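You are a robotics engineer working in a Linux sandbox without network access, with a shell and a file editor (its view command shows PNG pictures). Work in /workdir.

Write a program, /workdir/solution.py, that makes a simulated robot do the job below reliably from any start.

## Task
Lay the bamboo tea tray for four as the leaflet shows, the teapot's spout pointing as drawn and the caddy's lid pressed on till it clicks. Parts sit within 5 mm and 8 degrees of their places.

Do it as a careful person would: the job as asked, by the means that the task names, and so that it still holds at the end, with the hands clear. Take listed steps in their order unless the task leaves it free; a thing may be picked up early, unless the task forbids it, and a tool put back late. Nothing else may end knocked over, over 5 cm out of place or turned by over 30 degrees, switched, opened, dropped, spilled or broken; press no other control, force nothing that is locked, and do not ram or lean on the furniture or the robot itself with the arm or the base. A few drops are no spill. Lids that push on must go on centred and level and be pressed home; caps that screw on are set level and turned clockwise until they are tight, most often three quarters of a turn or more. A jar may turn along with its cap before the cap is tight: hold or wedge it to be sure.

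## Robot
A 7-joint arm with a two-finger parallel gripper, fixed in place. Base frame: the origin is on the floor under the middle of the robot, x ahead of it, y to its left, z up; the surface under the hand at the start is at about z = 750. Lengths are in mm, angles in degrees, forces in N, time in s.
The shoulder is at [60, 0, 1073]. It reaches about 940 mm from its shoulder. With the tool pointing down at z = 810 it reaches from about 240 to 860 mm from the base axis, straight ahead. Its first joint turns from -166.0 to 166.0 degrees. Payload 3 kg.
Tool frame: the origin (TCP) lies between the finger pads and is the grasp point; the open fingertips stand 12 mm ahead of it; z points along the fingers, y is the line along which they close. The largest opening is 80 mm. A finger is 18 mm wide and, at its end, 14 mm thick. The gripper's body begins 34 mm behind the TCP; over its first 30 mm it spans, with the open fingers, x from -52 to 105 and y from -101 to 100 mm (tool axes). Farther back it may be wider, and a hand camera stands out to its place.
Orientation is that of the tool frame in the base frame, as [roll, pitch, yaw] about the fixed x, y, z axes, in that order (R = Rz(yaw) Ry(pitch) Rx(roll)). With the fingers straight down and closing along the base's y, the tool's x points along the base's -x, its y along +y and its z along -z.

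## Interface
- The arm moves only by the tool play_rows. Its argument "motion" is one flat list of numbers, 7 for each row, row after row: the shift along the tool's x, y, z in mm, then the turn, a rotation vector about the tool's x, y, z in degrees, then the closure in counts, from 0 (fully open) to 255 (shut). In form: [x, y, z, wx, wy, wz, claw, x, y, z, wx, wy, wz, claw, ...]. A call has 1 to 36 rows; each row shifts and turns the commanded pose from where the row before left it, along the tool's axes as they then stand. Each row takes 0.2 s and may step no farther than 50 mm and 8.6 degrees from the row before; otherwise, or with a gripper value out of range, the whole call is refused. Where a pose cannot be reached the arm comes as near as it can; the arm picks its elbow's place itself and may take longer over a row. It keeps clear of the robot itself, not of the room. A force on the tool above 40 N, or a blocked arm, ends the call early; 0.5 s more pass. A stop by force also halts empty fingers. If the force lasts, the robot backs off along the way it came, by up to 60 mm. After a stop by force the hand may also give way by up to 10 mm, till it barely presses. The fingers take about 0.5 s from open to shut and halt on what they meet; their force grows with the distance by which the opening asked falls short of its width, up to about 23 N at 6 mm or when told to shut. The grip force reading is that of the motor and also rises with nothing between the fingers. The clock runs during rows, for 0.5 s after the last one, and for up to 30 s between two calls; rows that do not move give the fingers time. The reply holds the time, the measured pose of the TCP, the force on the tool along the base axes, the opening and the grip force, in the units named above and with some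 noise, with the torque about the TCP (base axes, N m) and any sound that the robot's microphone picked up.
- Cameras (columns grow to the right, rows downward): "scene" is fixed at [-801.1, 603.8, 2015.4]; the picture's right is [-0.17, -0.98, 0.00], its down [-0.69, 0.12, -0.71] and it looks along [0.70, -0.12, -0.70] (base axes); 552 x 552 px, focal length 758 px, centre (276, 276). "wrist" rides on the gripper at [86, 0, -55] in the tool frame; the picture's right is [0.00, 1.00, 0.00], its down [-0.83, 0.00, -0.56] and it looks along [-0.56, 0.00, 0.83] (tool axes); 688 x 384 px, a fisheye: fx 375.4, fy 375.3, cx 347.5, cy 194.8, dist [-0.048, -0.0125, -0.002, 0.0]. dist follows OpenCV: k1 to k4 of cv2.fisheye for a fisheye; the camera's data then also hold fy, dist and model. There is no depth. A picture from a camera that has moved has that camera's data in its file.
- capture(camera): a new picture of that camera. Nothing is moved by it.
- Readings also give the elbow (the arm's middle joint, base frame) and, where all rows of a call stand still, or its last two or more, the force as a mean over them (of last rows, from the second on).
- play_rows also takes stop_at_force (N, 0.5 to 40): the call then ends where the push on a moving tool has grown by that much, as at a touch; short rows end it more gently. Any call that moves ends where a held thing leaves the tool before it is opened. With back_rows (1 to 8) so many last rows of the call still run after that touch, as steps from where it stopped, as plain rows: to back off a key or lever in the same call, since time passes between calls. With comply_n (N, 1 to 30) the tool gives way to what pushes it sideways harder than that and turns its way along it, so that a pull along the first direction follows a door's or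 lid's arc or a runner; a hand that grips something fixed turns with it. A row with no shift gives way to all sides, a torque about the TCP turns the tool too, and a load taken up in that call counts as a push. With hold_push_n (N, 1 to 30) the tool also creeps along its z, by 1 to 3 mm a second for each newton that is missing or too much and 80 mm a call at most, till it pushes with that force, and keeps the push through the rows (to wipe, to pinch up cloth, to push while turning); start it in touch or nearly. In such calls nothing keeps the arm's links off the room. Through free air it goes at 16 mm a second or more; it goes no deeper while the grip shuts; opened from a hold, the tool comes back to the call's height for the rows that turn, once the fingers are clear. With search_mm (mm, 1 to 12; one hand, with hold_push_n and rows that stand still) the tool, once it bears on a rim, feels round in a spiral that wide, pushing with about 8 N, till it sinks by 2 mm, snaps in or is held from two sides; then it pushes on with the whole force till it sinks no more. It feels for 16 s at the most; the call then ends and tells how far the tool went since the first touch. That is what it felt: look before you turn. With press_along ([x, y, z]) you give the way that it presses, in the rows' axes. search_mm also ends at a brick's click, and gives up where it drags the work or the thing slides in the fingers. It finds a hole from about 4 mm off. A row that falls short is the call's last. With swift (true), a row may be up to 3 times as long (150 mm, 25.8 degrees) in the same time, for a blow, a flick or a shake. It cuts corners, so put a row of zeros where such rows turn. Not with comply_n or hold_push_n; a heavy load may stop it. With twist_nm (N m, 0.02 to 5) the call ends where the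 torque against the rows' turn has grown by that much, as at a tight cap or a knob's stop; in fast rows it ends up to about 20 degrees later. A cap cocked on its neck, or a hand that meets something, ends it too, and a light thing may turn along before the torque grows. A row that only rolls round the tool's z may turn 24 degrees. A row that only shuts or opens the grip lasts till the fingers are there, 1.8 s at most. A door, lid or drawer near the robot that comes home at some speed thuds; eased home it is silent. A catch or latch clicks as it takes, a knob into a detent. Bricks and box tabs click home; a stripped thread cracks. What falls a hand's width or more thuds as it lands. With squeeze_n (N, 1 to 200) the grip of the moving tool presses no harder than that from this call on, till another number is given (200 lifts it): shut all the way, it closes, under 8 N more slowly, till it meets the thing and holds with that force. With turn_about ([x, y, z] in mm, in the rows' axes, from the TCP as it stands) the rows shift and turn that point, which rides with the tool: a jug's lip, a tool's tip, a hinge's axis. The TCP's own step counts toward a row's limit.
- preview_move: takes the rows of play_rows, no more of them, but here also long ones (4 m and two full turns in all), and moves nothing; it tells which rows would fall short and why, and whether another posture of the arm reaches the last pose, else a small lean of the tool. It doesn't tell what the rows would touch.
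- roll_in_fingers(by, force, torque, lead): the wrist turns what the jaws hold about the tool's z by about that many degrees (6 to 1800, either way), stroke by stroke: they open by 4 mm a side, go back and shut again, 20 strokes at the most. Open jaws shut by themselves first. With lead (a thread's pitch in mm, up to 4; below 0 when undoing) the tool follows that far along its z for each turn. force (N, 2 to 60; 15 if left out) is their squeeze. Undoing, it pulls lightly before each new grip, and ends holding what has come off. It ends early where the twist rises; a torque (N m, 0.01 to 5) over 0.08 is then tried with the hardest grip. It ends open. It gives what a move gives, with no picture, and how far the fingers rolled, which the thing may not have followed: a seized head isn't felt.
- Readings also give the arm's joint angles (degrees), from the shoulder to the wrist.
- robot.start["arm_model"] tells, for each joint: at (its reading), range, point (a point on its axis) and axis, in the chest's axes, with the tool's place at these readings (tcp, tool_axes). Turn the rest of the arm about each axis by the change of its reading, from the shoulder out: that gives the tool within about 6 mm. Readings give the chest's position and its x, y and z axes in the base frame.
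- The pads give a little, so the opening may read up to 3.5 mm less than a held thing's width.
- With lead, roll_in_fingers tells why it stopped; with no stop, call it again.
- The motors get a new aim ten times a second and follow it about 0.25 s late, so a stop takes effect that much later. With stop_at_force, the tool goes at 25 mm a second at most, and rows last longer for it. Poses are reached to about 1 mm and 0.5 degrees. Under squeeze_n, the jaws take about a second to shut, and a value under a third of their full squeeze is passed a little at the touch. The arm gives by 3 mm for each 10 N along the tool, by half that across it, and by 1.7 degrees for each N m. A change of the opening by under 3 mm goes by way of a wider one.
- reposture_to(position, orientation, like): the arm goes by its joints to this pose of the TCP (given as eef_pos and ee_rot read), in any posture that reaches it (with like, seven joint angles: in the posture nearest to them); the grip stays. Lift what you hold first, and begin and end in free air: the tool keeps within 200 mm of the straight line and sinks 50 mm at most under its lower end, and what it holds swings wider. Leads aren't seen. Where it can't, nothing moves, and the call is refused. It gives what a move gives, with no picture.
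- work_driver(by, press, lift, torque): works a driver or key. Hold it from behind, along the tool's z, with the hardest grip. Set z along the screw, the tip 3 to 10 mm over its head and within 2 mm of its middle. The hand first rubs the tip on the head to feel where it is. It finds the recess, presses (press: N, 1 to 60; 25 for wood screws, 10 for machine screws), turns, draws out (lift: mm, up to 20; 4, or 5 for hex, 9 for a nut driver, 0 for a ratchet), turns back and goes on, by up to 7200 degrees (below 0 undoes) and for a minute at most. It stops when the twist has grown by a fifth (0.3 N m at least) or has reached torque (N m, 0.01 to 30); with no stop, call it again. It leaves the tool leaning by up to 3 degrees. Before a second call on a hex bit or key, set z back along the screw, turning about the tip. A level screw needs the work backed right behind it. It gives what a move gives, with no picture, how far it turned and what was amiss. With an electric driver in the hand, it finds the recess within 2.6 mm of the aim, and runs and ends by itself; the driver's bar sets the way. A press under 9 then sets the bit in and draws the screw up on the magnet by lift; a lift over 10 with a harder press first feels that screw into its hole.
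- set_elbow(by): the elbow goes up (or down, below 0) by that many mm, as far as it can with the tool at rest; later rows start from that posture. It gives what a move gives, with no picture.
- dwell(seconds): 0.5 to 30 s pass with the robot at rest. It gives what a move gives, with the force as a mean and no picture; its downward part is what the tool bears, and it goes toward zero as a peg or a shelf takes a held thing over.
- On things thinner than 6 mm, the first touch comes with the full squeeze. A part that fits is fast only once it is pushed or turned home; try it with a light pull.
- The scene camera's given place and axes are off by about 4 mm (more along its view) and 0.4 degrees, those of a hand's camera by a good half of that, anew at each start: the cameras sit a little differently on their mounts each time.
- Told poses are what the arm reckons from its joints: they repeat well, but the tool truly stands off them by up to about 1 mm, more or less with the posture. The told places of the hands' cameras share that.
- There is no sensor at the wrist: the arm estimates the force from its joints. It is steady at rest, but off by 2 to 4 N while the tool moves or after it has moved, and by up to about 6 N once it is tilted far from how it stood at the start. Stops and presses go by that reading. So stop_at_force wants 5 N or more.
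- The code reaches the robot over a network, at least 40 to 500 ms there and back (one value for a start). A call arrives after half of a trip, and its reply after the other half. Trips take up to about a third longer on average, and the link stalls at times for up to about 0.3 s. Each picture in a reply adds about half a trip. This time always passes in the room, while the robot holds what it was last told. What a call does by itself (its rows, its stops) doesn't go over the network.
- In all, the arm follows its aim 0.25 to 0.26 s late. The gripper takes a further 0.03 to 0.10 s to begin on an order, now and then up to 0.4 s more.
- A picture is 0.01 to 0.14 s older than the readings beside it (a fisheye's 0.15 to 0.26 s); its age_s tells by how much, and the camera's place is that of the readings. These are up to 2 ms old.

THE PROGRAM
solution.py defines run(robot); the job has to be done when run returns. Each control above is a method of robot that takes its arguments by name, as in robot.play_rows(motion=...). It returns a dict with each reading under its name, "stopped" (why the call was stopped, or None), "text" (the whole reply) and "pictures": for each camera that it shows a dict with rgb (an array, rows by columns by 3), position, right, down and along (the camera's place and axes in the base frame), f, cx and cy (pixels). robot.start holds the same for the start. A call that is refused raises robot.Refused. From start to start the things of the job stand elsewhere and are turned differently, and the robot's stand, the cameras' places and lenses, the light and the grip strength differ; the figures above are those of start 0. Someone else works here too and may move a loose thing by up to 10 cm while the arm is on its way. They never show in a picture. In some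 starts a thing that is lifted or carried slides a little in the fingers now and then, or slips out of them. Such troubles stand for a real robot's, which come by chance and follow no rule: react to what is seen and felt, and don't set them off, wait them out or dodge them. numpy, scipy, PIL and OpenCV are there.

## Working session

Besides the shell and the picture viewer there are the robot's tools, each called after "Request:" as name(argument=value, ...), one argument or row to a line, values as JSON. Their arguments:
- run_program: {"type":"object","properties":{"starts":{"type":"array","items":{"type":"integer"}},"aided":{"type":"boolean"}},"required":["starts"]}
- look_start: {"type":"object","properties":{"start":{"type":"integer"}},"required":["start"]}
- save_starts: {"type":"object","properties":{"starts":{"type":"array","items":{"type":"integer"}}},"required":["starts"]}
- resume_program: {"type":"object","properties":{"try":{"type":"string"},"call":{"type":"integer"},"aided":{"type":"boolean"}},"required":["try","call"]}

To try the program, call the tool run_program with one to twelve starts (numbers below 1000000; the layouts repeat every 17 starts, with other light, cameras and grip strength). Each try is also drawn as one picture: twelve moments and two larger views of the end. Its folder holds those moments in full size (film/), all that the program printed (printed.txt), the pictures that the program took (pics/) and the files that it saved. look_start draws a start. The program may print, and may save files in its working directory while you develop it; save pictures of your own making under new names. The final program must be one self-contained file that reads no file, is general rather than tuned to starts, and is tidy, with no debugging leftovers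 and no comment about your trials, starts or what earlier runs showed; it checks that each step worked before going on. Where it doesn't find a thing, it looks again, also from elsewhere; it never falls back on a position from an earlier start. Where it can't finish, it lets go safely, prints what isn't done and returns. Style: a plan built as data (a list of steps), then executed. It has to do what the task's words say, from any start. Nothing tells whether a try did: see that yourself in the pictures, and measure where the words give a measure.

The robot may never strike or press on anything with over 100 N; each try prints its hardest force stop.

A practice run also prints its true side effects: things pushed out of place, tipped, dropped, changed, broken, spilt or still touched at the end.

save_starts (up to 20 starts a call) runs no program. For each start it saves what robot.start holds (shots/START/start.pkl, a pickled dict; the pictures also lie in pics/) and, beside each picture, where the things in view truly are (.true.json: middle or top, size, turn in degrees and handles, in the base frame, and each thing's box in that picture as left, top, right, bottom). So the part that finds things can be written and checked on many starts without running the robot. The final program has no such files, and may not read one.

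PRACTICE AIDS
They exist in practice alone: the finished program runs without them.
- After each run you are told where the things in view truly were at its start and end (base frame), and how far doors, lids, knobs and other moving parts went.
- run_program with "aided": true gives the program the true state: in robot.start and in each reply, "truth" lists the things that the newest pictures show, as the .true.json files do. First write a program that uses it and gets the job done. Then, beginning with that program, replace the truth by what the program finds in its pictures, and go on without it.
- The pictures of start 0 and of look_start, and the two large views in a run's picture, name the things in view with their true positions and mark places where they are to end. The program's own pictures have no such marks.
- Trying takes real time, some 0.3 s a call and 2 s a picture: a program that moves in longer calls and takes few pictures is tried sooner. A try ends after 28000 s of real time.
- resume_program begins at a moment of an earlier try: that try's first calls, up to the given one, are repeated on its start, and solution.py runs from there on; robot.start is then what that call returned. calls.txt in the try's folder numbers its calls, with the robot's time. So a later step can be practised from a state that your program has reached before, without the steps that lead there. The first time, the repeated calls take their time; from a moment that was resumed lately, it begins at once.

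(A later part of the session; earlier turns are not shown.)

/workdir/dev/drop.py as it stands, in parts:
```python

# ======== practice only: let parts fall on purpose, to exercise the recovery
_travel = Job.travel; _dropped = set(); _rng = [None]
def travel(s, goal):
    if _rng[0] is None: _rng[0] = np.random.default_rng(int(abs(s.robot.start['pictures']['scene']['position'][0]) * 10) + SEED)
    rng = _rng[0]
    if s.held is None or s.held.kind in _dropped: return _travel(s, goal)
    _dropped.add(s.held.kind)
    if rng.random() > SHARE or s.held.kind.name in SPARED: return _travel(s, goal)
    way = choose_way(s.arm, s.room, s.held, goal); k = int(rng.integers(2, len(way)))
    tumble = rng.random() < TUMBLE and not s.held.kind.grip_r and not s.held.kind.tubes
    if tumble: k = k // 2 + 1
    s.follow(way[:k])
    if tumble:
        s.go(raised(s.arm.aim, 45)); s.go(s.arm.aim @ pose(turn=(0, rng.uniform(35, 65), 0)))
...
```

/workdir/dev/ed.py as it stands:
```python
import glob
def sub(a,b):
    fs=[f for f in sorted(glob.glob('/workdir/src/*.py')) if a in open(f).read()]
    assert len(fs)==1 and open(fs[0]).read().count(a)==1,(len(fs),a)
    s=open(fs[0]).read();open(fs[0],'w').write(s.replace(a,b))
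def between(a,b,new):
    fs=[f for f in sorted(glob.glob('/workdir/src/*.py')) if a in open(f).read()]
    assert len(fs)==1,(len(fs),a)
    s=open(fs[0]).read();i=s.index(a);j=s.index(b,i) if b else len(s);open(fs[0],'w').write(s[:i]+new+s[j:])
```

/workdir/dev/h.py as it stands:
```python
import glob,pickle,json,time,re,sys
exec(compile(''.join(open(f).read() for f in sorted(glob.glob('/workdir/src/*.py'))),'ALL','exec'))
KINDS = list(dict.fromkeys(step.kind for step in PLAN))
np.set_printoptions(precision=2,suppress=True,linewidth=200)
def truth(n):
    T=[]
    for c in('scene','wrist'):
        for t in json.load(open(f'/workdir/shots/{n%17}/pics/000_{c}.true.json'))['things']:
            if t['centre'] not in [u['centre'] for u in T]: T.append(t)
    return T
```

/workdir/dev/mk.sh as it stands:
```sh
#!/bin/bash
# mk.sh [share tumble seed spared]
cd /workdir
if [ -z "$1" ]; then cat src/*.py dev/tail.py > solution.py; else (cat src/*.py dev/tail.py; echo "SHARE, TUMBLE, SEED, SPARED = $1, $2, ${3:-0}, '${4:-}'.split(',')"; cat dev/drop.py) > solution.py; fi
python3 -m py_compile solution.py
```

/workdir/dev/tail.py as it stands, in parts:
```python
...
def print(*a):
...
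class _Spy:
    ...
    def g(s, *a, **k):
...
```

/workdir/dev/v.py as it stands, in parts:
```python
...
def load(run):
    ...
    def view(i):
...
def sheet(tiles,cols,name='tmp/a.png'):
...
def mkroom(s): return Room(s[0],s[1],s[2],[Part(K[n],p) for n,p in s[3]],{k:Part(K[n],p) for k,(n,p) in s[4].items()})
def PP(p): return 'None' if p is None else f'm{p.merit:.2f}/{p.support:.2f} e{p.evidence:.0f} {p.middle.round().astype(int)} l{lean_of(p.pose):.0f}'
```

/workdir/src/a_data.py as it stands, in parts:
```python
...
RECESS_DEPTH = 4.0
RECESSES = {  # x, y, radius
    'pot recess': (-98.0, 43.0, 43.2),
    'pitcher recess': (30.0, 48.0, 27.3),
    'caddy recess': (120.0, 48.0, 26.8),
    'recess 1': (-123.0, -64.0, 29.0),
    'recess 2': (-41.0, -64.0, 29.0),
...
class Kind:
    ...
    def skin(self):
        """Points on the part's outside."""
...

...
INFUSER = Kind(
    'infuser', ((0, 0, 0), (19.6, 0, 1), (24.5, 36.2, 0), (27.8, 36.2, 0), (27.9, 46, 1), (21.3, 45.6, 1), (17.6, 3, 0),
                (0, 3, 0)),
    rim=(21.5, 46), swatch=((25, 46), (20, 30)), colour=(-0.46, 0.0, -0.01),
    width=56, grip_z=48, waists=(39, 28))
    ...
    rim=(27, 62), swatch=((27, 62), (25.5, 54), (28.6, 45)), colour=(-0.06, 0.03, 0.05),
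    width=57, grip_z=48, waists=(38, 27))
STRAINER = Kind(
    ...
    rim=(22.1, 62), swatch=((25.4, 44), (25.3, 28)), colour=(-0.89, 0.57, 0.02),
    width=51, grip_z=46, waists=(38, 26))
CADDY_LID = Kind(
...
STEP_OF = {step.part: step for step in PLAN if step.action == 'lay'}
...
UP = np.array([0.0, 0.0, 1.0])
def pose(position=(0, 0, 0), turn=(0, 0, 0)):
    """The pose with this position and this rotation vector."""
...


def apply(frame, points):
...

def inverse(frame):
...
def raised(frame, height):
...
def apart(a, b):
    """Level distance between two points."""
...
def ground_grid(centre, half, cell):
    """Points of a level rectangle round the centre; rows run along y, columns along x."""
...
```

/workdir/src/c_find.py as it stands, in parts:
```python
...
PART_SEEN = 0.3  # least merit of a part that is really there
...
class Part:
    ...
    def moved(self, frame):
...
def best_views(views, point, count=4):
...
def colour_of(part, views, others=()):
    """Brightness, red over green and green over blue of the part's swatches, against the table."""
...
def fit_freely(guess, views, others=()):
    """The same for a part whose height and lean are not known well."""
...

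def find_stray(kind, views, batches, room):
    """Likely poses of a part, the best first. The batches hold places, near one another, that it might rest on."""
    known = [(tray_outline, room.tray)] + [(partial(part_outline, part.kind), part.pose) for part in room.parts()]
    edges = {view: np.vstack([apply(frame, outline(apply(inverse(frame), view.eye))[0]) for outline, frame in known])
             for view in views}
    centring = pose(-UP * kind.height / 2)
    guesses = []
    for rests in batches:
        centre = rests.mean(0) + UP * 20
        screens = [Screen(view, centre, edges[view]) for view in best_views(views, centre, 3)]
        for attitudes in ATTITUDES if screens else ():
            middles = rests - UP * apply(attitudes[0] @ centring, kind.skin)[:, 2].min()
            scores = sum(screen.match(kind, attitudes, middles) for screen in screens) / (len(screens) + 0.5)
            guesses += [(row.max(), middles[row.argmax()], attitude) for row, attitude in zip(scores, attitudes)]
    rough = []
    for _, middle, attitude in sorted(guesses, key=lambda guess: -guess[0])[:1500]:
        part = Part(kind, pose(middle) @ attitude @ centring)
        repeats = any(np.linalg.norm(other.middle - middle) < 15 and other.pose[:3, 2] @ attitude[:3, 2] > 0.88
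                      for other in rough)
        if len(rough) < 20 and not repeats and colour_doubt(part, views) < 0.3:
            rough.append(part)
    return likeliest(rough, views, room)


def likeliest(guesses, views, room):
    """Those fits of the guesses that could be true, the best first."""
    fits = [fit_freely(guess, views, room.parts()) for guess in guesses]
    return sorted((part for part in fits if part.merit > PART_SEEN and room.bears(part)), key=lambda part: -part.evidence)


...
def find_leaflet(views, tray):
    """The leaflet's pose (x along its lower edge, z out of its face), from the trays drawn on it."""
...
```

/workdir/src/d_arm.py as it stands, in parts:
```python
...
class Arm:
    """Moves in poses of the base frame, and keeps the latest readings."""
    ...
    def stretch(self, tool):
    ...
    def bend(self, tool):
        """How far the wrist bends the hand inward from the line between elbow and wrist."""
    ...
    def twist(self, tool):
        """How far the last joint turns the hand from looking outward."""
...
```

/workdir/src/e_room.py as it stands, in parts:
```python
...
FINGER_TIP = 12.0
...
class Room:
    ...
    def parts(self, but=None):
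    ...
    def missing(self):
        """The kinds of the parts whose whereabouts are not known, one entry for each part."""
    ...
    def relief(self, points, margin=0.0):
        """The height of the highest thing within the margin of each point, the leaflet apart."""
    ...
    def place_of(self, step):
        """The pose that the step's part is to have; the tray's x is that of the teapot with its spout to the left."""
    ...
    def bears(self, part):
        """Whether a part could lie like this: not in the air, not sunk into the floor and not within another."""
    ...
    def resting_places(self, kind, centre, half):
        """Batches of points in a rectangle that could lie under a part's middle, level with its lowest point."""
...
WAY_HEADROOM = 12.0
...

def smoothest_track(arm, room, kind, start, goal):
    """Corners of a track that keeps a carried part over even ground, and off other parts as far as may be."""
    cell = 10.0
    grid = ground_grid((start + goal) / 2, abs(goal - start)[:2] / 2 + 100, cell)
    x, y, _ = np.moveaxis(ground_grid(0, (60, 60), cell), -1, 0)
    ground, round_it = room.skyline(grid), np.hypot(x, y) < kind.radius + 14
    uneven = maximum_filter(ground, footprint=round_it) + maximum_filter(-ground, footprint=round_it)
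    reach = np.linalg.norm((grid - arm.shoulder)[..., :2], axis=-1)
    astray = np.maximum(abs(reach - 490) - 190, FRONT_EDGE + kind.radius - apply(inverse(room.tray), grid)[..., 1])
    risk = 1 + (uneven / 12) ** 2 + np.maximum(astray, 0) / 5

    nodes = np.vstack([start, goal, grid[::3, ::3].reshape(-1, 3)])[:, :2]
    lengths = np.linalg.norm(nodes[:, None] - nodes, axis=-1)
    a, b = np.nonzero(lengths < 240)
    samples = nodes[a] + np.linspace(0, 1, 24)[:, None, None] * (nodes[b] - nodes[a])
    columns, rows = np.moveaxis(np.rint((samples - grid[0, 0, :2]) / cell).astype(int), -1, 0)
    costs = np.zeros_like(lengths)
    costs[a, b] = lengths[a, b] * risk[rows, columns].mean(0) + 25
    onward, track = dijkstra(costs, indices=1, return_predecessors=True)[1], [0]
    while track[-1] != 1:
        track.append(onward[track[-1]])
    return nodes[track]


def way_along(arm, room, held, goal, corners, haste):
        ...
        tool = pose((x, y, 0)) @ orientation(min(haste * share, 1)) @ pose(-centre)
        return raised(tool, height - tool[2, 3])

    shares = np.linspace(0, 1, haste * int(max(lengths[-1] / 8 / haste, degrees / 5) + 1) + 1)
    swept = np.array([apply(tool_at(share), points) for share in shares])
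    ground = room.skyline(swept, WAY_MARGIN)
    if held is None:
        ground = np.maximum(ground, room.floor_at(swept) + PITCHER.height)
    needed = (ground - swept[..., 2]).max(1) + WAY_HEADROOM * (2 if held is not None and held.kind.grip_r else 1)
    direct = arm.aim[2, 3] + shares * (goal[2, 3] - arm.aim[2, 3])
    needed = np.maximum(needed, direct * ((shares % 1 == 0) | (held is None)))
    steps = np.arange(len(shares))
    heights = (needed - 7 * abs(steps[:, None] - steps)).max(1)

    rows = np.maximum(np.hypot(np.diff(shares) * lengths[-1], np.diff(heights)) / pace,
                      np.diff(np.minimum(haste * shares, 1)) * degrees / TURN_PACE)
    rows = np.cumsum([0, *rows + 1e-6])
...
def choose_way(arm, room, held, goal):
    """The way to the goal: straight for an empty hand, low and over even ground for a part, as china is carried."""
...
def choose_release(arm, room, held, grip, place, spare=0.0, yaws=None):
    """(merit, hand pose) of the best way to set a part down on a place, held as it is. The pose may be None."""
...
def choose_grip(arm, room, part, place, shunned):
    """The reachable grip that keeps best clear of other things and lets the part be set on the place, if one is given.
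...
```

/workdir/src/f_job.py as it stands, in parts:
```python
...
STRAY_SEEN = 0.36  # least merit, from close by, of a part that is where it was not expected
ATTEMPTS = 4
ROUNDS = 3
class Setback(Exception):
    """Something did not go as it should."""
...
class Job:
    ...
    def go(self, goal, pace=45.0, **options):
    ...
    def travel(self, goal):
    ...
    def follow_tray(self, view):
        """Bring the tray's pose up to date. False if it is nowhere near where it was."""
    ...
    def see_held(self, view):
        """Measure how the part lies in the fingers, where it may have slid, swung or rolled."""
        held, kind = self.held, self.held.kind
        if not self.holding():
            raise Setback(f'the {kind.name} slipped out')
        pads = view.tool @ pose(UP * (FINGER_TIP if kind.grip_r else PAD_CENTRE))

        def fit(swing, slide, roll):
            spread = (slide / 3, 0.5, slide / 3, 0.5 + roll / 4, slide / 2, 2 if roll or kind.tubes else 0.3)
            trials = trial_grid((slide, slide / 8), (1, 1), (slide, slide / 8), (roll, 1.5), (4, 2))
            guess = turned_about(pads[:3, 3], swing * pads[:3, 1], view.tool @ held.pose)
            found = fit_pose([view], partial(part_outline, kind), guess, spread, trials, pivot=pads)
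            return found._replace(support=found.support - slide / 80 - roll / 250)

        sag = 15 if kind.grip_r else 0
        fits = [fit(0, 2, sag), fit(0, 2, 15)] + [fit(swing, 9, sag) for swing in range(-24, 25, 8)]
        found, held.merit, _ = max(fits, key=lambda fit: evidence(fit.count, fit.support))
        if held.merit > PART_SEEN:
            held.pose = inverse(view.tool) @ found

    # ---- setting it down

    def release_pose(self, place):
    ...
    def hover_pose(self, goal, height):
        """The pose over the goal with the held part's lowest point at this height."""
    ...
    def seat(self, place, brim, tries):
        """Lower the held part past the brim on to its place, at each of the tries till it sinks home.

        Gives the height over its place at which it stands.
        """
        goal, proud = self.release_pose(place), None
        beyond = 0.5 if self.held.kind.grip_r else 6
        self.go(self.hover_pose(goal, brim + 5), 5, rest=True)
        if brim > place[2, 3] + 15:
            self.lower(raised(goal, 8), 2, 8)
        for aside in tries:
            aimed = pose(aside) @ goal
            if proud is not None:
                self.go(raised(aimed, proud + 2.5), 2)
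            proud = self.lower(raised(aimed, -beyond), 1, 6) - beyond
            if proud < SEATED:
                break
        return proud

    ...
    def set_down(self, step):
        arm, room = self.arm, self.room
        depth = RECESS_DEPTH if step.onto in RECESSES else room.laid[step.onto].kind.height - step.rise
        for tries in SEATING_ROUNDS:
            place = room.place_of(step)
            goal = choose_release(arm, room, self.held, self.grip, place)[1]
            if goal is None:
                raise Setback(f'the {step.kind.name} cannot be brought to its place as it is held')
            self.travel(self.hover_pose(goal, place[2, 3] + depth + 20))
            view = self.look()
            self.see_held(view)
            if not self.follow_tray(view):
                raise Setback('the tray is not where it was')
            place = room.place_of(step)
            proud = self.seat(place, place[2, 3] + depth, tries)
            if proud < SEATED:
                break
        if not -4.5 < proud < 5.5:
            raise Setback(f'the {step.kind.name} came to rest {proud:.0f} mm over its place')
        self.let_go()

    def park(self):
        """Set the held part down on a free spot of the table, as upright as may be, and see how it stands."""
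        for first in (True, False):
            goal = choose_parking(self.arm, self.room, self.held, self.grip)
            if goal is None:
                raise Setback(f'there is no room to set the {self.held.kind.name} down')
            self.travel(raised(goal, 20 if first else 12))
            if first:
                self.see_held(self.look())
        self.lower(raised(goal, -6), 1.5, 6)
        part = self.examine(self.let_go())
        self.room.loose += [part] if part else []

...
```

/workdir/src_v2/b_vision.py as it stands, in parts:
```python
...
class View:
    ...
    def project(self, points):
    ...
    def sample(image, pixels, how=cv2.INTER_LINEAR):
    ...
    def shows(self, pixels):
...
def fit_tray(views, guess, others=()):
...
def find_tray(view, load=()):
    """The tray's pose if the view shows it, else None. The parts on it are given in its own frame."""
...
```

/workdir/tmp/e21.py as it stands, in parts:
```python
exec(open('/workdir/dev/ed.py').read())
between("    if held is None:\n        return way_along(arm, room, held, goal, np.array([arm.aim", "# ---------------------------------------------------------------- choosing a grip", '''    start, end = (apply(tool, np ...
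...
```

View /workdir/tmp/a.png

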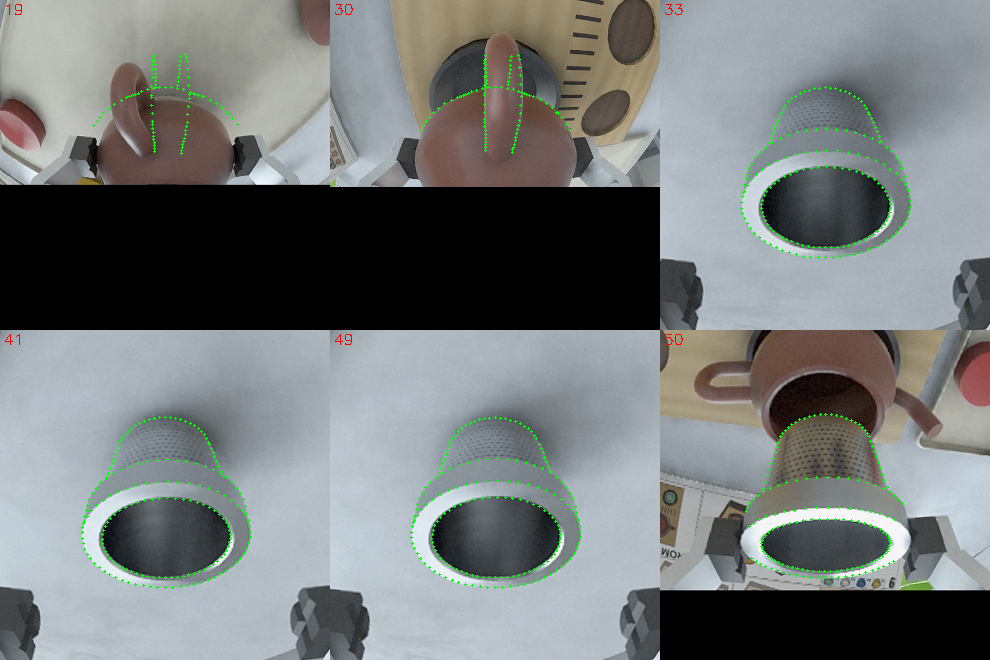

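```bash
cd /workdir; cat > tmp/s8.py <<'EOF'
exec(open('/workdir/dev/v.py').read())
class R: start=pickle.load(open('shots/0/start.pkl','rb'))
for run,call,name in (('runs/012_start8',44,'teapot'),('runs/012_start4',102,'caddy')):
    r=[r for r in pickle.load(open(run+'/rooms.pkl','rb')) if r[0]=='grip' and r[1]==call][0]
    room=mkroom(r[2]);p=room.loose[r[3]];arm=Arm(R);step=STEP_OF[name];job=Job(R);job.arm=arm
    place=room.place_of(step);g=choose_grip(arm,room,p,place,[]);room.loose.remove(p)
    T=p.pose@g.hand;job.held=held=p.moved(inverse(T));arm.aim=arm.tool=raised(T,12);arm.opening=g.width
    depth = RECESS_DEPTH if step.onto in RECESSES else room.laid[step.onto].kind.height - step.rise
    goal=job.hover_pose(choose_release(arm,room,held,g,place)[1],place[2,3]+depth+20)
    for k,w in enumerate(choose_way(arm,room,held,goal)):
        s=held.moved(w).skin
        print(k+1,w[:3,3].round(),apply(inverse(room.tray),w[:3,3]).round()[:2],round(arm.twist(w)),round(arm.bend(w)),round(arm.stretch(w)),'gap',round((s[:,2]-room.relief(s,0)).min()))
EOF
python3 tmp/s8.py; grep -h "^ *#5[345] " runs/012_start8/log.txt | cut -c1-140; sed -n 54p runs/012_start8/calls.txt | cut -c1-300; ls runs/012_start8 runs/012_start8/film
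```

```text
1 [ 11. 667. 803.] [-479. -144.] -51 52 584 gap 23
2 [ 14. 665. 803.] [-475. -143.] -48 51 582 gap 23
3 [ 21. 662. 803.] [-468. -141.] -42 51 579 gap 12
4 [ 30. 657. 803.] [-458. -137.] -34 50 573 gap 12
5 [ 40. 652. 803.] [-448. -134.] -25 50 568 gap 12
6 [ 50. 647. 803.] [-438. -131.] -16 49 563 gap 12
7 [ 59. 642. 803.] [-427. -127.] -7 48 558 gap 12
8 [ 69. 637. 803.] [-417. -124.] 2 48 553 gap 12
9 [ 78. 632. 803.] [-407. -121.] 11 47 548 gap 15
10 [ 88. 627. 802.] [-397. -117.] 20 47 544 gap 18
11 [ 97. 623. 796.] [-386. -114.] 29 46 540 gap 12
12 [107. 618. 796.] [-376. -111.] 38 45 536 gap 12
13 [117. 613. 796.] [-366. -107.] 46 45 532 gap 12
14 [133. 604. 796.] [-348. -102.] 52 44 525 gap 12
15 [155. 593. 796.] [-325.  -94.] 54 43 517 gap 12
16 [178. 581. 796.] [-301.  -86.] 56 42 510 gap 12
17 [199. 568. 796.] [-276.  -81.] 59 41 502 gap 12
18 [220. 554. 796.] [-252.  -76.] 61 40 494 gap 12
19 [238. 542. 803.] [-230.  -72.] 63 41 486 gap 16
20 [253. 532. 821.] [-213.  -68.] 65 42 480 gap 29
21 [272. 519. 824.] [-189.  -64.] 67 42 475 gap 12
22 [293. 505. 824.] [-165.  -59.] 70 41 470 gap 12
23 [314. 491. 824.] [-140.  -54.] 72 41 467 gap 12
24 [335. 477. 824.] [-115.  -49.] 75 41 465 gap 12
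25 [353. 465. 834.] [-94. -45.] 77 42 463 gap 22
26 [370. 471. 836.] [-87. -28.] 78 44 477 gap 15
27 [385. 491. 836.] [-91.  -4.] 78 46 502 gap 12
28 [399. 512. 836.] [-95.  21.] 79 49 527 gap 12
29 [409. 525. 838.] [-97.  37.] 79 50 543 gap 14
30 [412. 529. 844.] [-98.  43.] 79 52 549 gap 20
31 [412. 529. 844.] [-98.  43.] 79 52 549 gap 20
1 [ 807. -245.  808.] [329. 182.] -12 73 700 gap 12
2 [ 801. -243.  812.] [327. 176.] -9 71 694 gap 16
3 [ 789. -238.  823.] [323. 164.] -4 69 681 gap 27
4 [ 772. -232.  841.] [316. 147.] 5 67 661 gap 34
5 [ 754. -226.  825.] [310. 129.] 13 62 643 gap 18
6 [ 739. -211.  819.] [296. 114.] 17 59 625 gap 12
7 [ 721. -193.  819.] [277.  96.] 16 56 602 gap 12
8 [ 703. -176.  823.] [260.  79.] 15 53 580 gap 23
9 [ 691. -155.  825.] [239.  66.] 14 51 563 gap 12
10 [ 687. -133.  834.] [217.  63.] 12 51 554 gap 21
11 [ 684. -110.  840.] [194.  59.] 10 51 546 gap 12
12 [680. -84. 840.] [168.  55.] 8 50 538 gap 12
13 [676. -59. 840.] [143.  51.] 6 49 531 gap 12
14 [673. -42. 842.] [126.  49.] 4 49 527 gap 14
15 [672. -36. 848.] [120.  48.] 4 50 526 gap 20
16 [672. -36. 848.] [120.  48.] 4 50 526 gap 20
    #53 play n5 t115.7 p[10.7, 666.8, 790.3] F[1.0, -1.7, -3.1] o77.5 g25.9 J[96 43 -2 98  3 39 50] 
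    #54 play n32 t121.7 p[320.1, 480.7, 822.7] F[0.3, 0.2, -0.8] o75.0 g25.7 J[ 47  25  14 128 -12  29 -65] stopped in row 25: the force on 
    #55 play n13 t125.6 p[181.9, 614.8, 802.3] F[0.7, 1.7, -1.7] o75.0 g26.1 J[ 74  36   5 109  -5  35   2] mean force: [0.93, 1.71, -1.68]
54 121.7 s play_rows
runs/012_start8:
calls.txt
dev.pkl
film
film.png
log.txt
pics
printed.txt
rooms.pkl
solution.py

runs/012_start8/film:
00_0s.png
01_31s.png
02_82s.png
03_108s.png
04_162s.png
05_209s.png
06_295s.png
07_374s.png
08_526s.png
09_651s.png
10_846s.png
11_895s.png
```

```bash
cd /workdir; cat > tmp/e22.py <<'EOF'
exec(open('/workdir/dev/ed.py').read())
sub('''def smoothest_track(arm''','''def headroom(tool, held):
    """How high to pass over things: low, yet so that a part that slips leaves the fingers and is not dragged along."""
    if held is None:
        return WAY_HEADROOM
    within_fingers = held.moved(tool).skin[:, 2].max() - apply(tool, UP * FINGER_TIP)[2]
    return max(within_fingers + 2, WAY_HEADROOM) + WAY_HEADROOM * bool(held.kind.grip_r)


def smoothest_track(arm''')
sub("+ WAY_HEADROOM * (2 if held is not None and held.kind.grip_r else 1)","+ headroom(arm.aim, held)")
sub("width=57, grip_z=48,","width=57, grip_z=52,")
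sub("width=51, grip_z=46,","width=51, grip_z=48,")
sub('''        """Measure how the part lies in the fingers, where it may have slid, swung or rolled."""''','''        """Measure how the part lies in the fingers, where it may have slid, swung or rolled. False if it is unclear."""''')
sub('''            held.pose = inverse(view.tool) @ found

''','''            held.pose = inverse(view.tool) @ found
        return held.merit > PART_SEEN

''')
sub('''            self.see_held(view)
            if not self.follow_tray(view):''','''            if not self.see_held(view):
                raise Setback(f'the {step.kind.name} has shifted in the fingers')
            if not self.follow_tray(view):''')
sub("self.go(self.hover_pose(goal, brim + 5), 5, rest=True)","self.go(self.hover_pose(goal, brim + 5), 5, rest=True, stop_at_force=14)")
sub("            self.travel(raised(goal, 20 if first else 12))","            self.travel(raised(goal, 30))")
sub("ATTEMPTS = 4","ATTEMPTS = 6")
EOF
python3 tmp/e22.py && bash dev/mk.sh; grep -h "held v" runs/012_*/log.txt runs/009_*/log.txt| awk '{print $4}' | sort -n | head -12 | tr '\n' ' '; grep -h -A14 "STEP pot dish" runs/012_*/log.txt | grep "held v" | cut -c1-100; bash dev/mk.sh 0.22 0.3 1
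```

```text
0.24 0.31 0.42 0.42 0.43 0.46 0.47 0.48 0.51 0.51 0.51 0.52   held v14 merit 0.56 foot d[-0.2  6.1  9.9] turn [-16.5  -0.3  -0.1] o8.8
  held v15 merit 0.52 foot d[-0.1  0.6  1. ] turn [-1.6 -0.2  0.1] o8.8
  held v15 merit 0.58 foot d[-0.6  4.6  6.7] turn [-12.8  -0.1  -0.8] o8.4
  held v16 merit 0.60 foot d[0.2 1.9 3.3] turn [-4.3  0.1  0.2] o7.8
  held v14 merit 0.60 foot d[ 0.1 -4.3  6.9] turn [12.4 -0.2 -0.3] o8.1
  held v15 merit 0.54 foot d[-0.  -0.4  0.5] turn [ 0.9 -0.1  0. ] o7.8
  held v14 merit 0.69 foot d[-0.3 -5.3  7.7] turn [14.4  1.8  1.6] o7.0
  held v15 merit 0.60 foot d[ 0.4 -0.3 -0. ] turn [0.4 0.6 0.1] o7.0
  held v14 merit 0.64 foot d[-0.7  2.9  4.8] turn [-9.2 -0.2 -0.8] o9.0
  held v15 merit 0.56 foot d[-0.   0.1  0.3] turn [-0.4 -0.   0. ] o9.0
  held v14 merit 0.67 foot d[-0.1  5.   7.2] turn [-12.2  -0.5   0.2] o7.6
  held v15 merit 0.63 foot d[0.1 0.4 0.3] turn [-0.7  0.1  0. ] o7.6
  held v14 merit 0.65 foot d[-0.5  3.5  4.9] turn [-9.2 -0.1 -0.6] o9.1
  held v15 merit 0.60 foot d[0.1 1.5 2.4] turn [-4.1  0.   0.1] o8.9
  held v14 merit 0.62 foot d[-0.   4.7  6.4] turn [-11.4  -0.6   0.3] o8.3
  held v15 merit 0.60 foot d[0.1 0.3 0.2] turn [-0.7  0.1  0.1] o8.3
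```

Request:
run_program(
  starts=[31,32,33,35],
  aided=true,
)

```text
start 31: the program ran to its end; ended at 1113 s after 538 calls; force stops 0; side effects: none; picture: runs/013_start31/film.png
truly, at the start (base frame, mm): bamboo tea tray middle [487.0, 394.0, 766.0], turned -45.0 degrees; pot dish middle [202.0, 474.0, 762.0], turned -45.0 degrees; teapot middle [202.0, 615.0, 782.0], turned -45.0 degrees; infuser middle [296.0, 517.0, 777.0], turned 78.0 degrees; teapot lid middle [152.0, 773.0, 765.0], turned -142.0 degrees; tea pitcher middle [386.0, 739.0, 781.0], turned 40.0 degrees; tea strainer middle [342.0, 620.0, 764.0], turned -4.0 degrees; tea caddy middle [803.0, 194.0, 785.0], turned 151.0 degrees; coaster middle [598.0, 181.0, 760.0], turned -133.0 degrees; tea cup middle [733.0, 231.0, 771.0], turned 51.0 degrees; coaster middle [527.0, 99.0, 760.0], turned -56.0 degrees; tea cup middle [712.0, 312.0, 771.0], turned -127.0 degrees; coaster middle [703.0, 79.0, 760.0], turned 48.0 degrees; tea cup middle [387.0, 224.0, 767.0], turned -109.0 degrees; coaster middle [778.0, -38.0, 756.0], turned -116.0 degrees; tea cup middle [885.0, 103.0, 767.0], turned 89.0 degrees
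truly, at the end (base frame, mm): bamboo tea tray middle [487.0, 394.0, 766.0], turned -45.0 degrees; pot dish middle [449.0, 494.0, 786.0], turned -70.0 degrees; teapot middle [449.0, 494.0, 811.0], turned -45.0 degrees; infuser middle [447.0, 495.0, 827.0], turned -22.0 degrees; teapot lid middle [448.0, 494.0, 858.0], turned -177.0 degrees; tea pitcher middle [542.0, 406.0, 809.0], turned 15.0 degrees; tea strainer middle [543.0, 407.0, 842.0], turned -54.0 degrees; tea caddy middle [607.0, 343.0, 809.0], turned 167.0 degrees; coaster middle [355.0, 435.0, 784.0], turned -38.0 degrees; tea cup middle [355.0, 435.0, 804.0], turned 86.0 degrees; coaster middle [413.0, 377.0, 784.0], turned -51.0 degrees; tea cup middle [413.0, 378.0, 804.0], turned -32.0 degrees; coaster middle [471.0, 319.0, 784.0], turned 53.0 degrees; tea cup middle [470.0, 319.0, 804.0], turned -6.0 degrees; coaster middle [529.0, 262.0, 784.0], turned -121.0 degrees; tea cup middle [529.0, 262.0, 804.0], turned -76.0 degrees
The tray is laid for four.

start 32: the program ran to its end; ended at 914 s after 485 calls; force stops 0; side effects: none; picture: runs/013_start32/film.png
truly, at the start (base frame, mm): bamboo tea tray middle [487.0, 323.0, 766.0], turned -45.0 degrees; pot dish middle [202.0, 403.0, 762.0], turned -45.0 degrees; teapot middle [186.0, 592.0, 782.0], turned -36.0 degrees; infuser middle [104.0, 513.0, 777.0], turned -30.0 degrees; teapot lid middle [293.0, 461.0, 769.0], turned -45.0 degrees; tea pitcher middle [492.0, 654.0, 781.0], turned 115.0 degrees; tea strainer middle [237.0, 780.0, 760.0], turned 24.0 degrees; tea caddy middle [745.0, 116.0, 785.0], turned 65.0 degrees; coaster middle [464.0, 112.0, 756.0], turned -105.0 degrees; tea cup middle [824.0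, 3.0, 767.0], turned -85.0 degrees; coaster middle [597.0, -20.0, 760.0], turned -45.0 degrees; tea cup middle [819.0, 245.0, 767.0], turned 144.0 degrees; coaster middle [761.0, -116.0, 756.0], turned -118.0 degrees; tea cup middle [720.0, -35.0, 771.0], turned -53.0 degrees; coaster middle [351.0, 197.0, 756.0], turned -154.0 degrees; tea cup middle [712.0, 200.0, 771.0], turned 150.0 degrees
truly, at the end (base frame, mm): bamboo tea tray middle [487.0, 323.0, 766.0], turned -45.0 degrees; pot dish middle [447.0, 423.0, 786.0], turned -115.0 degrees; teapot middle [449.0, 423.0, 811.0], turned -44.0 degrees; infuser middle [448.0, 425.0, 827.0], turned -65.0 degrees; teapot lid middle [449.0, 425.0, 858.0], turned -59.0 degrees; tea pitcher middle [542.0, 335.0, 809.0], turned 131.0 degrees; tea strainer middle [543.0, 336.0, 842.0], turned -20.0 degrees; tea caddy middle [607.0, 273.0, 809.0], turned 62.0 degrees; coaster middle [413.0, 307.0, 784.0], turned -49.0 degrees; tea cup middle [354.0, 364.0, 804.0], turned -29.0 degrees; coaster middle [471.0, 249.0, 784.0], turned -59.0 degrees; tea cup middle [414.0, 307.0, 804.0], turned -116.0 degrees; coaster middle [529.0, 192.0, 784.0], turned -112.0 degrees; tea cup middle [471.0, 249.0, 804.0], turned -13.0 degrees; coaster middle [354.0, 365.0, 784.0], turned -138.0 degrees; tea cup middle [529.0, 191.0, 804.0], turned 156.0 degrees
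The tray is laid for four.

start 33: the program ran to its end; ended at 1049 s after 478 calls; force stops 0; side effects: none; picture: runs/013_start33/film.png
truly, at the start (base frame, mm): bamboo tea tray middle [381.0, 359.0, 766.0], turned -45.0 degrees; pot dish middle [146.0, 330.0, 758.0], turned -112.0 degrees; teapot middle [100.0, 576.0, 782.0], turned 127.0 degrees; infuser middle [0.0, 491.0, 777.0], turned 40.0 degrees; teapot lid middle [187.0, 496.0, 769.0], turned -45.0 degrees; tea pitcher middle [160.0, 645.0, 785.0], turned 138.0 degrees; tea strainer middle [247.0, 748.0, 760.0], turned 32.0 degrees; tea caddy middle [785.0, 49.0, 781.0], turned -126.0 degrees; coaster middle [415.0, 59.0, 760.0], turned -44.0 degrees; tea cup middle [671.0, 95.0, 771.0], turned 72.0 degrees; coaster middle [614.0, -129.0, 756.0], turned -165.0 degrees; tea cup middle [802.0, 179.0, 767.0], turned -133.0 degrees; coaster middle [533.0, -54.0, 760.0], turned -44.0 degrees; tea cup middle [593.0, -6.0, 771.0], turned 157.0 degrees; coaster middle [515.0, 96.0, 760.0], turned 71.0 degrees; tea cup middle [610.0, 245.0, 771.0], turned -34.0 degrees
truly, at the end (base frame, mm): bamboo tea tray middle [381.0, 359.0, 766.0], turned -45.0 degrees; pot dish middle [343.0, 459.0, 786.0], turned -140.0 degrees; teapot middle [343.0, 457.0, 811.0], turned -45.0 degrees; infuser middle [342.0, 458.0, 827.0], turned 5.0 degrees; teapot lid middle [342.0, 459.0, 858.0], turned -50.0 degrees; tea pitcher middle [436.0, 371.0, 809.0], turned -67.0 degrees; tea strainer middle [436.0, 372.0, 842.0], turned -35.0 degrees; tea caddy middle [502.0, 308.0, 809.0], turned -102.0 degrees; coaster middle [249.0, 400.0, 784.0], turned 11.0 degrees; tea cup middle [250.0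, 400.0, 804.0], turned 127.0 degrees; coaster middle [423.0, 227.0, 784.0], turned -151.0 degrees; tea cup middle [307.0, 342.0, 804.0], turned -92.0 degrees; coaster middle [365.0, 285.0, 784.0], turned -29.0 degrees; tea cup middle [365.0, 285.0, 804.0], turned -158.0 degrees; coaster middle [307.0, 343.0, 784.0], turned 126.0 degrees; tea cup middle [423.0, 227.0, 804.0], turned -29.0 degrees
The tray is laid for four.

start 35: the program ran to its end; ended at 951 s after 470 calls; force stops 0; side effects: none; picture: runs/013_start35/film.png
truly, at the start (base frame, mm): bamboo tea tray middle [477.0, 443.0, 766.0], turned -45.0 degrees; pot dish middle [139.0, 525.0, 762.0], turned -52.0 degrees; teapot middle [167.0, 651.0, 782.0], turned -45.0 degrees; infuser middle [83.0, 758.0, 773.0], turned 111.0 degrees; teapot lid middle [232.0, 385.0, 765.0], turned -80.0 degrees; tea pitcher middle [252.0, 706.0, 785.0], turned -173.0 degrees; tea strainer middle [405.0, 752.0, 760.0], turned -54.0 degrees; tea caddy middle [790.0, 346.0, 781.0], turned -87.0 degrees; coaster middle [765.0, 46.0, 756.0], turned -145.0 degrees; tea cup middle [734.0, 255.0, 771.0], turned -132.0 degrees; coaster middle [503.0, 157.0, 760.0], turned 28.0 degrees; tea cup middle [789.0, 212.0, 771.0], turned -39.0 degrees; coaster middle [369.0, 273.0, 756.0], turned -65.0 degrees; tea cup middle [624.0, 28.0, 771.0], turned -49.0 degrees; coaster middle [616.0, 190.0, 760.0], turned 49.0 degrees; tea cup middle [656.0, 281.0, 771.0], turned -117.0 degrees
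truly, at the end (base frame, mm): bamboo tea tray middle [477.0, 443.0, 766.0], turned -45.0 degrees; pot dish middle [438.0, 543.0, 786.0], turned -26.0 degrees; teapot middle [439.0, 542.0, 811.0], turned -45.0 degrees; infuser middle [437.0, 543.0, 827.0], turned -1.0 degrees; teapot lid middle [438.0, 544.0, 858.0], turned -94.0 degrees; tea pitcher middle [532.0, 456.0, 809.0], turned 146.0 degrees; tea strainer middle [533.0, 457.0, 842.0], turned 123.0 degrees; tea caddy middle [598.0, 394.0, 809.0], turned -92.0 degrees; coaster middle [520.0, 312.0, 784.0], turned -120.0 degrees; tea cup middle [344.0, 484.0, 804.0], turned -77.0 degrees; coaster middle [404.0, 426.0, 784.0], turned 24.0 degrees; tea cup middle [403.0, 426.0, 804.0], turned -4.0 degrees; coaster middle [345.0, 484.0, 784.0], turned -50.0 degrees; tea cup middle [461.0, 369.0, 804.0], turned -38.0 degrees; coaster middle [462.0, 369.0, 784.0], turned 37.0 degrees; tea cup middle [519.0, 311.0, 804.0], turned -71.0 degrees
The tray is laid for four.
```

```bash
cd /workdir; python3 dev/sum.py runs/013_start* -q | cut -c1-190 | head -150
```

```text
== runs/013_start31
   mats 2 16 (0.46, 'teapot lid')
DROP teapot 12 26 [236.4 437.5 850.3]
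  examined teapot m0.62 e255 [229 445 786] l9 TRUE {('teapot', 230.0, 444.0, 787.0, 9)}
  grip teapot l9 tilt -9 gap 9.9 stretch 409 twist 66 after 0
DROP infuser tumble 7 14 [360.2 417.1 883.9]
  examined None TRUE set()
  examined None TRUE set()
  examined None TRUE set()
  stock missing ['infuser']
  examined infuser m0.58 e138 [350 442 803] l79 TRUE {('infuser', 350.0, 443.0, 803.0, 78)}
  grip infuser l79 tilt -30 gap 5.5 stretch 561 twist 16 after 12
  park infuser m0.58 e138 [233 563 781] l15 tilt 34 gap 17.0 twist -35
  park infuser m0.62 e138 [233 563 781] l12 tilt 36 gap 6.7 twist -35
  examined infuser m0.63 e163 [226 559 777] l0 TRUE {('infuser', 225.0, 560.0, 777.0, 0)}
DROP strainer 11 24 [332.8 464.6 805.7]
  examined strainer m0.70 e247 [334 465 792] l0 TRUE {('tea strainer', 333.0, 465.0, 792.0, 0)}
DROP blue cup tumble 5 10 [418.6 261.4 869.2]
  blue cup #449 play n2 t920.3 p[426.2, 268.1, 875.7] F[1.6, -1.2, -0.8] o73.7 g0.2 heard: thud
  examined blue cup m0.56 e91 [372 242 771] l64 TRUE {('tea cup', 372.0, 242.0, 770.0, 64)}
  grip blue cup l64 tilt 5 gap 35.2 stretch 299 twist -27 after 0
  park blue cup m0.56 e91 [615 96 772] l2 tilt -56 gap 12.4 twist -17
  blue cup held v129 merit 0.51 foot d[3.9 -0.1 8.8] turn [-0 18.2 -0 ] o48.6
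  park blue cup m0.51 e91 [615 96 771] l0 tilt -41 gap 54.1 twist 3
  examined blue cup m0.54 e83 [627 99 771] l0 TRUE {('tea cup', 627.0, 100.0, 771.0, 0)}
The tray is laid for four.
== runs/013_start32
   mats 2 16 (0.4, 'green cup')
DROP pot dish 14 17 [428.2 407.1 815 ]
  examined pot dish m0.71 e252 [428 407 791] l5 TRUE {('pot dish', 428.0, 408.0, 790.0, 5)}
  grip pot dish l5 tilt -2 gap 72.2 stretch 423 twist 47 after 0
DROP caddy 3 14 [719.6 120.5 813.4]
  examined caddy m0.67 e173 [719 121 785] l0 TRUE {('tea caddy', 720.0, 121.0, 785.0, 0)}
DROP pitcher 7 19 [495.4 547.4 806.7]
  examined pitcher m0.55 e123 [495 546 781] l0 TRUE {('tea pitcher', 495.0, 547.0, 781.0, 0)}
  TRAY moved True 93 [0.8 1.7 0.1][0 -0 0]
  fit white cup v[95] merit 0.59 at [819.5 244.6 750 ] d[3.3 0.3 0 ] [-0 0 0]
DROP white cup 8 26 [734.5 144.3 807.5]
  examined white cup m0.64 e128 [734 144 771] l0 TRUE {('tea cup', 734.0, 144.0, 771.0, 0)}
DROP blue cup 8 21 [676.7 99.2 789.4]
  examined blue cup m0.53 e81 [676 100 771] l0 TRUE {('tea cup', 677.0, 100.0, 771.0, 0)}
The tray is laid for four.
== runs/013_start33
   mats 2 16 (0.45, 'teapot lid')
  fit pot dish v[14] merit 0.09 at [145 330.5 750 ] d[-0.1 1 -0 ] [-0 -0 -0]
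Setback: the pot dish has just been moved.
  fit pot dish v[17, 18, 19] merit 0.09 at [141.7 333.6 750 ] d[-3.5 4 -0 ] [0 -0 0]
  examined pot dish m0.60 e157 [176 325 758] l0 TRUE {('pot dish', 176.0, 325.0, 758.0, 0)}
DROP pitcher tumble 4 24 [151.8 579.1 861.7]
  examined pitcher m0.56 e91 [159 615 783] l90 TRUE {('tea pitcher', 159.0, 615.0, 781.0, 88)}
  grip pitcher l90 tilt 20 gap 12.1 stretch 623 twist 178 after 0
  park pitcher m0.56 e91 [112 572 785] l0 tilt -69 gap 10.1 twist 47
  park pitcher m0.55 e91 [112 515 785] l0 tilt -67 gap 14.4 twist 8
  examined pitcher m0.57 e138 [113 515 785] l0 TRUE {('tea pitcher', 113.0, 515.0, 785.0, 0)}
DROP caddy lid 4 27 [211.1 552.9 810.7]
  examined caddy lid m0.64 e91 [211 554 762] l0 TRUE set()
DROP strainer tumble 7 28 [220 619.5 831.3]
  examined strainer m0.75 e294 [202 603 765] l0 TRUE {('tea strainer', 203.0, 603.0, 764.0, 0)}
The tray is laid for four.
== runs/013_start35
   mats 2 16 (0.53, 'blue cup')
  teapot held v19 merit 0.55 foot d[0.1 -0.1 -0.2] turn [-0 -0.1 -3.9] o75.9
DROP infuser 15 26 [287.7 536.7 814.5]
  examined infuser m0.57 e130 [293 532 782] l19 TRUE {('infuser', 292.0, 532.0, 782.0, 20)}
  grip infuser l19 tilt 19 gap 11.0 stretch 477 twist 80 after 0
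DROP pitcher 5 23 [243.6 632.3 808.9]
  examined pitcher m0.55 e125 [244 632 785] l0 TRUE {('tea pitcher', 243.0, 632.0, 785.0, 0)}
DROP white cup 23 24 [403.9 427.1 827 ]
  fit coaster v[85, 86] merit 0.32 at [403.7 427.3 777.9] d[-0.2 1.1 -0 ] [0 0 0]
  examined white cup m0.68 e146 [404 426 805] l0 TRUE {('tea cup', 403.0, 426.0, 804.0, 0), ('coaster', 404.0, 426.0, 784.0, 0)}
DROP blue cup tumble 4 22 [617 55.9 841.8]
  examined blue cup m0.55 e90 [619 58 775] l64 TRUE {('tea cup', 618.0, 58.0, 774.0, 64)}
  grip blue cup l64 tilt -35 gap 18.7 stretch 620 twist 13 after 0
  park blue cup m0.55 e90 [623 105 771] l0 tilt 29 gap 23.5 twist -30
  park blue cup m0.66 e90 [623 105 771] l0 tilt 29 gap 21.1 twist -30
  examined blue cup m0.58 e98 [623 104 771] l0 TRUE {('tea cup', 623.0, 105.0, 771.0, 0)}
The tray is laid for four.
```

```bash
cd /workdir; cat > tmp/s9.py <<'EOF'
exec(open('/workdir/dev/v.py').read())
runs={}
for r in sorted(glob.glob('runs/0*/dev.pkl')):
    n=int(r.split('start')[1].split('/')[0])
    if int(r[5:8])>=7 and int(r[5:8])!=10: runs[n%17]=r[:-8]
T=[]
for n in sorted(runs):
    view,fits,looks=load(runs[n]);first=min(f[4][0] for f in fits)
    V=[view(i) for i in range(first-11,first)]
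    tray=fit_tray(V[:4],find_tray(V[0])).pose;leaf=find_leaflet(V,tray)
    g=apply(leaf,ground_grid(np.array([0,150,0]),(215,150),1.1))[::-1]
    v=max(V,key=lambda v:v.shows(v.project(g[::8,::8])).mean())
    im=v.sample(np.ascontiguousarray(v.raw[...,::-1]),v.project(g));im=np.clip(im*(230/np.percentile(im,90)),0,255).astype(np.uint8);cv2.putText(im,str(n),(3,20),0,0.7,(0,0,255),2);T.append(im)
sheet(T,4);print(sorted(runs))
run='runs/013_start31';view,fits,looks=load(run)
r=[r for r in pickle.load(open(run+'/rooms.pkl','rb')) if r[0]=='stock'][1];room=mkroom(r[2]);V=[view(r[1]+k) for k in range(r[3])]
for p in find_stray(INFUSER,V,room.resting_places(INFUSER,r[4],r[5]),room)[:8]: print(PP(p),len(best_views(V,p.middle)))
e=[r for r in pickle.load(open(run+'/rooms.pkl','rb')) if r[0]=='examine' and r[3]=='infuser'][3];p=fit_freely(Part(INFUSER,e[4]),V,room.parts());print('true',PP(p),len(best_views(V,p.middle)),room.bears(p),colour_of(p,V))
EOF
python3 tmp/s9.py
```

```text
[1, 2, 3, 4, 5, 6, 7, 8, 9, 10, 11, 12, 13, 14, 15, 16]
m0.34/0.38 e32 [375 487 803] l61 3
m0.47/0.51 e20 [572 458 810] l145 1
m0.42/0.42 e17 [553 436 816] l38 1
m0.36/0.36 e11 [506 440 838] l38 1
m0.41/0.41 e9 [578 470 805] l41 1
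true m0.53/0.55 e112 [350 442 803] l79 3 True [-0.59  0.07  0.05]
```

View /workdir/tmp/a.png

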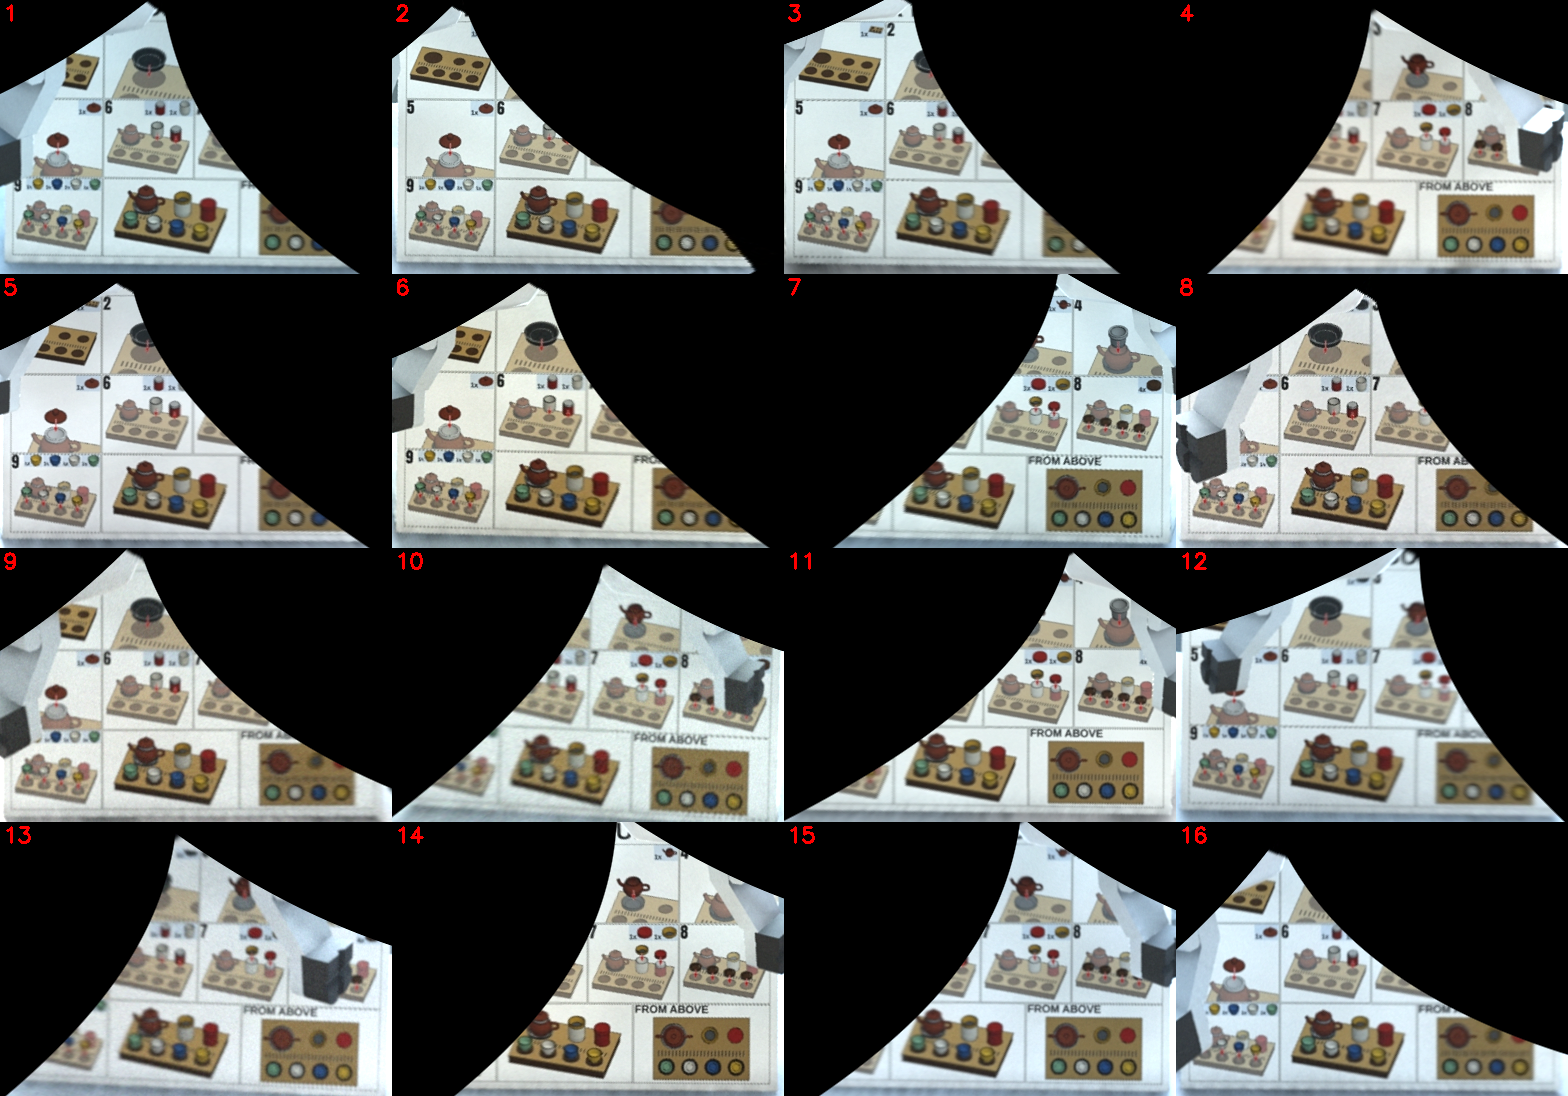

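```bash
cd /workdir; cat > tmp/s10.py <<'EOF'
exec(open('/workdir/dev/v.py').read())
src=open('src/c_find.py').read()
cases=[]
for run in sorted(glob.glob('runs/01[2-9]_start*')):
    view,fits,looks=load(run);R=pickle.load(open(run+'/rooms.pkl','rb'))
    for i,r in enumerate(R):
        if r[0]!='stock' or r[3]>3: continue
        room=mkroom(r[2])
        for kind in room.missing():
            later=[q for q in R[i+1:] if q[0]=='grip' and kind not in mkroom(q[2]).missing()]
            if not later: continue
            new=[p for p in mkroom(later[0][2]).parts() if p.kind is kind and not any(apart(p.middle,o.middle)<8 and o.kind is kind for o in room.parts())]
            if new and apart(new[0].middle,r[4])<200: cases.append((run[5:],r,room,new[0],[view(r[1]+k) for k in range(r[3])]))
print(len(cases))
for name,subs in eval(sys.argv[1]).items():
    s=src[src.index('def find_stray'):src.index('def likeliest')].replace('return likeliest(rough, views, room)','return rough').replace('len(rough) < 20','len(rough) < 40')
    for a,b in subs: assert a in s;s=s.replace(a,b)
    exec(s);out=[]
    for run,r,room,true,V in cases:
        rough=find_stray(true.kind,V,room.resting_places(true.kind,r[4],r[5]),room)
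        k=next((k for k,p in enumerate(rough) if np.linalg.norm(p.middle-true.middle)<10 and abs(p.pose[:3,2]@true.pose[:3,2])>0.9),-1)
        out.append(f'{true.kind.name[:3]}{k}')
    print(name,*out,flush=True)
EOF
python3 tmp/s10.py "{'now':[],'n2':[('len(screens) + 0.5','len(screens) + 2')]}" & python3 tmp/s10.py "{'notray':[('[(tray_outline, room.tray)] + ','')],'both':[('[(tray_outline, room.tray)] + ',''),('len(screens) + 0.5','len(screens) + 2')]}"; wait
```

```text
Still running in the background as job /tmp/bash_jobs.1000/157f49db04b1 (pid 4371).
```

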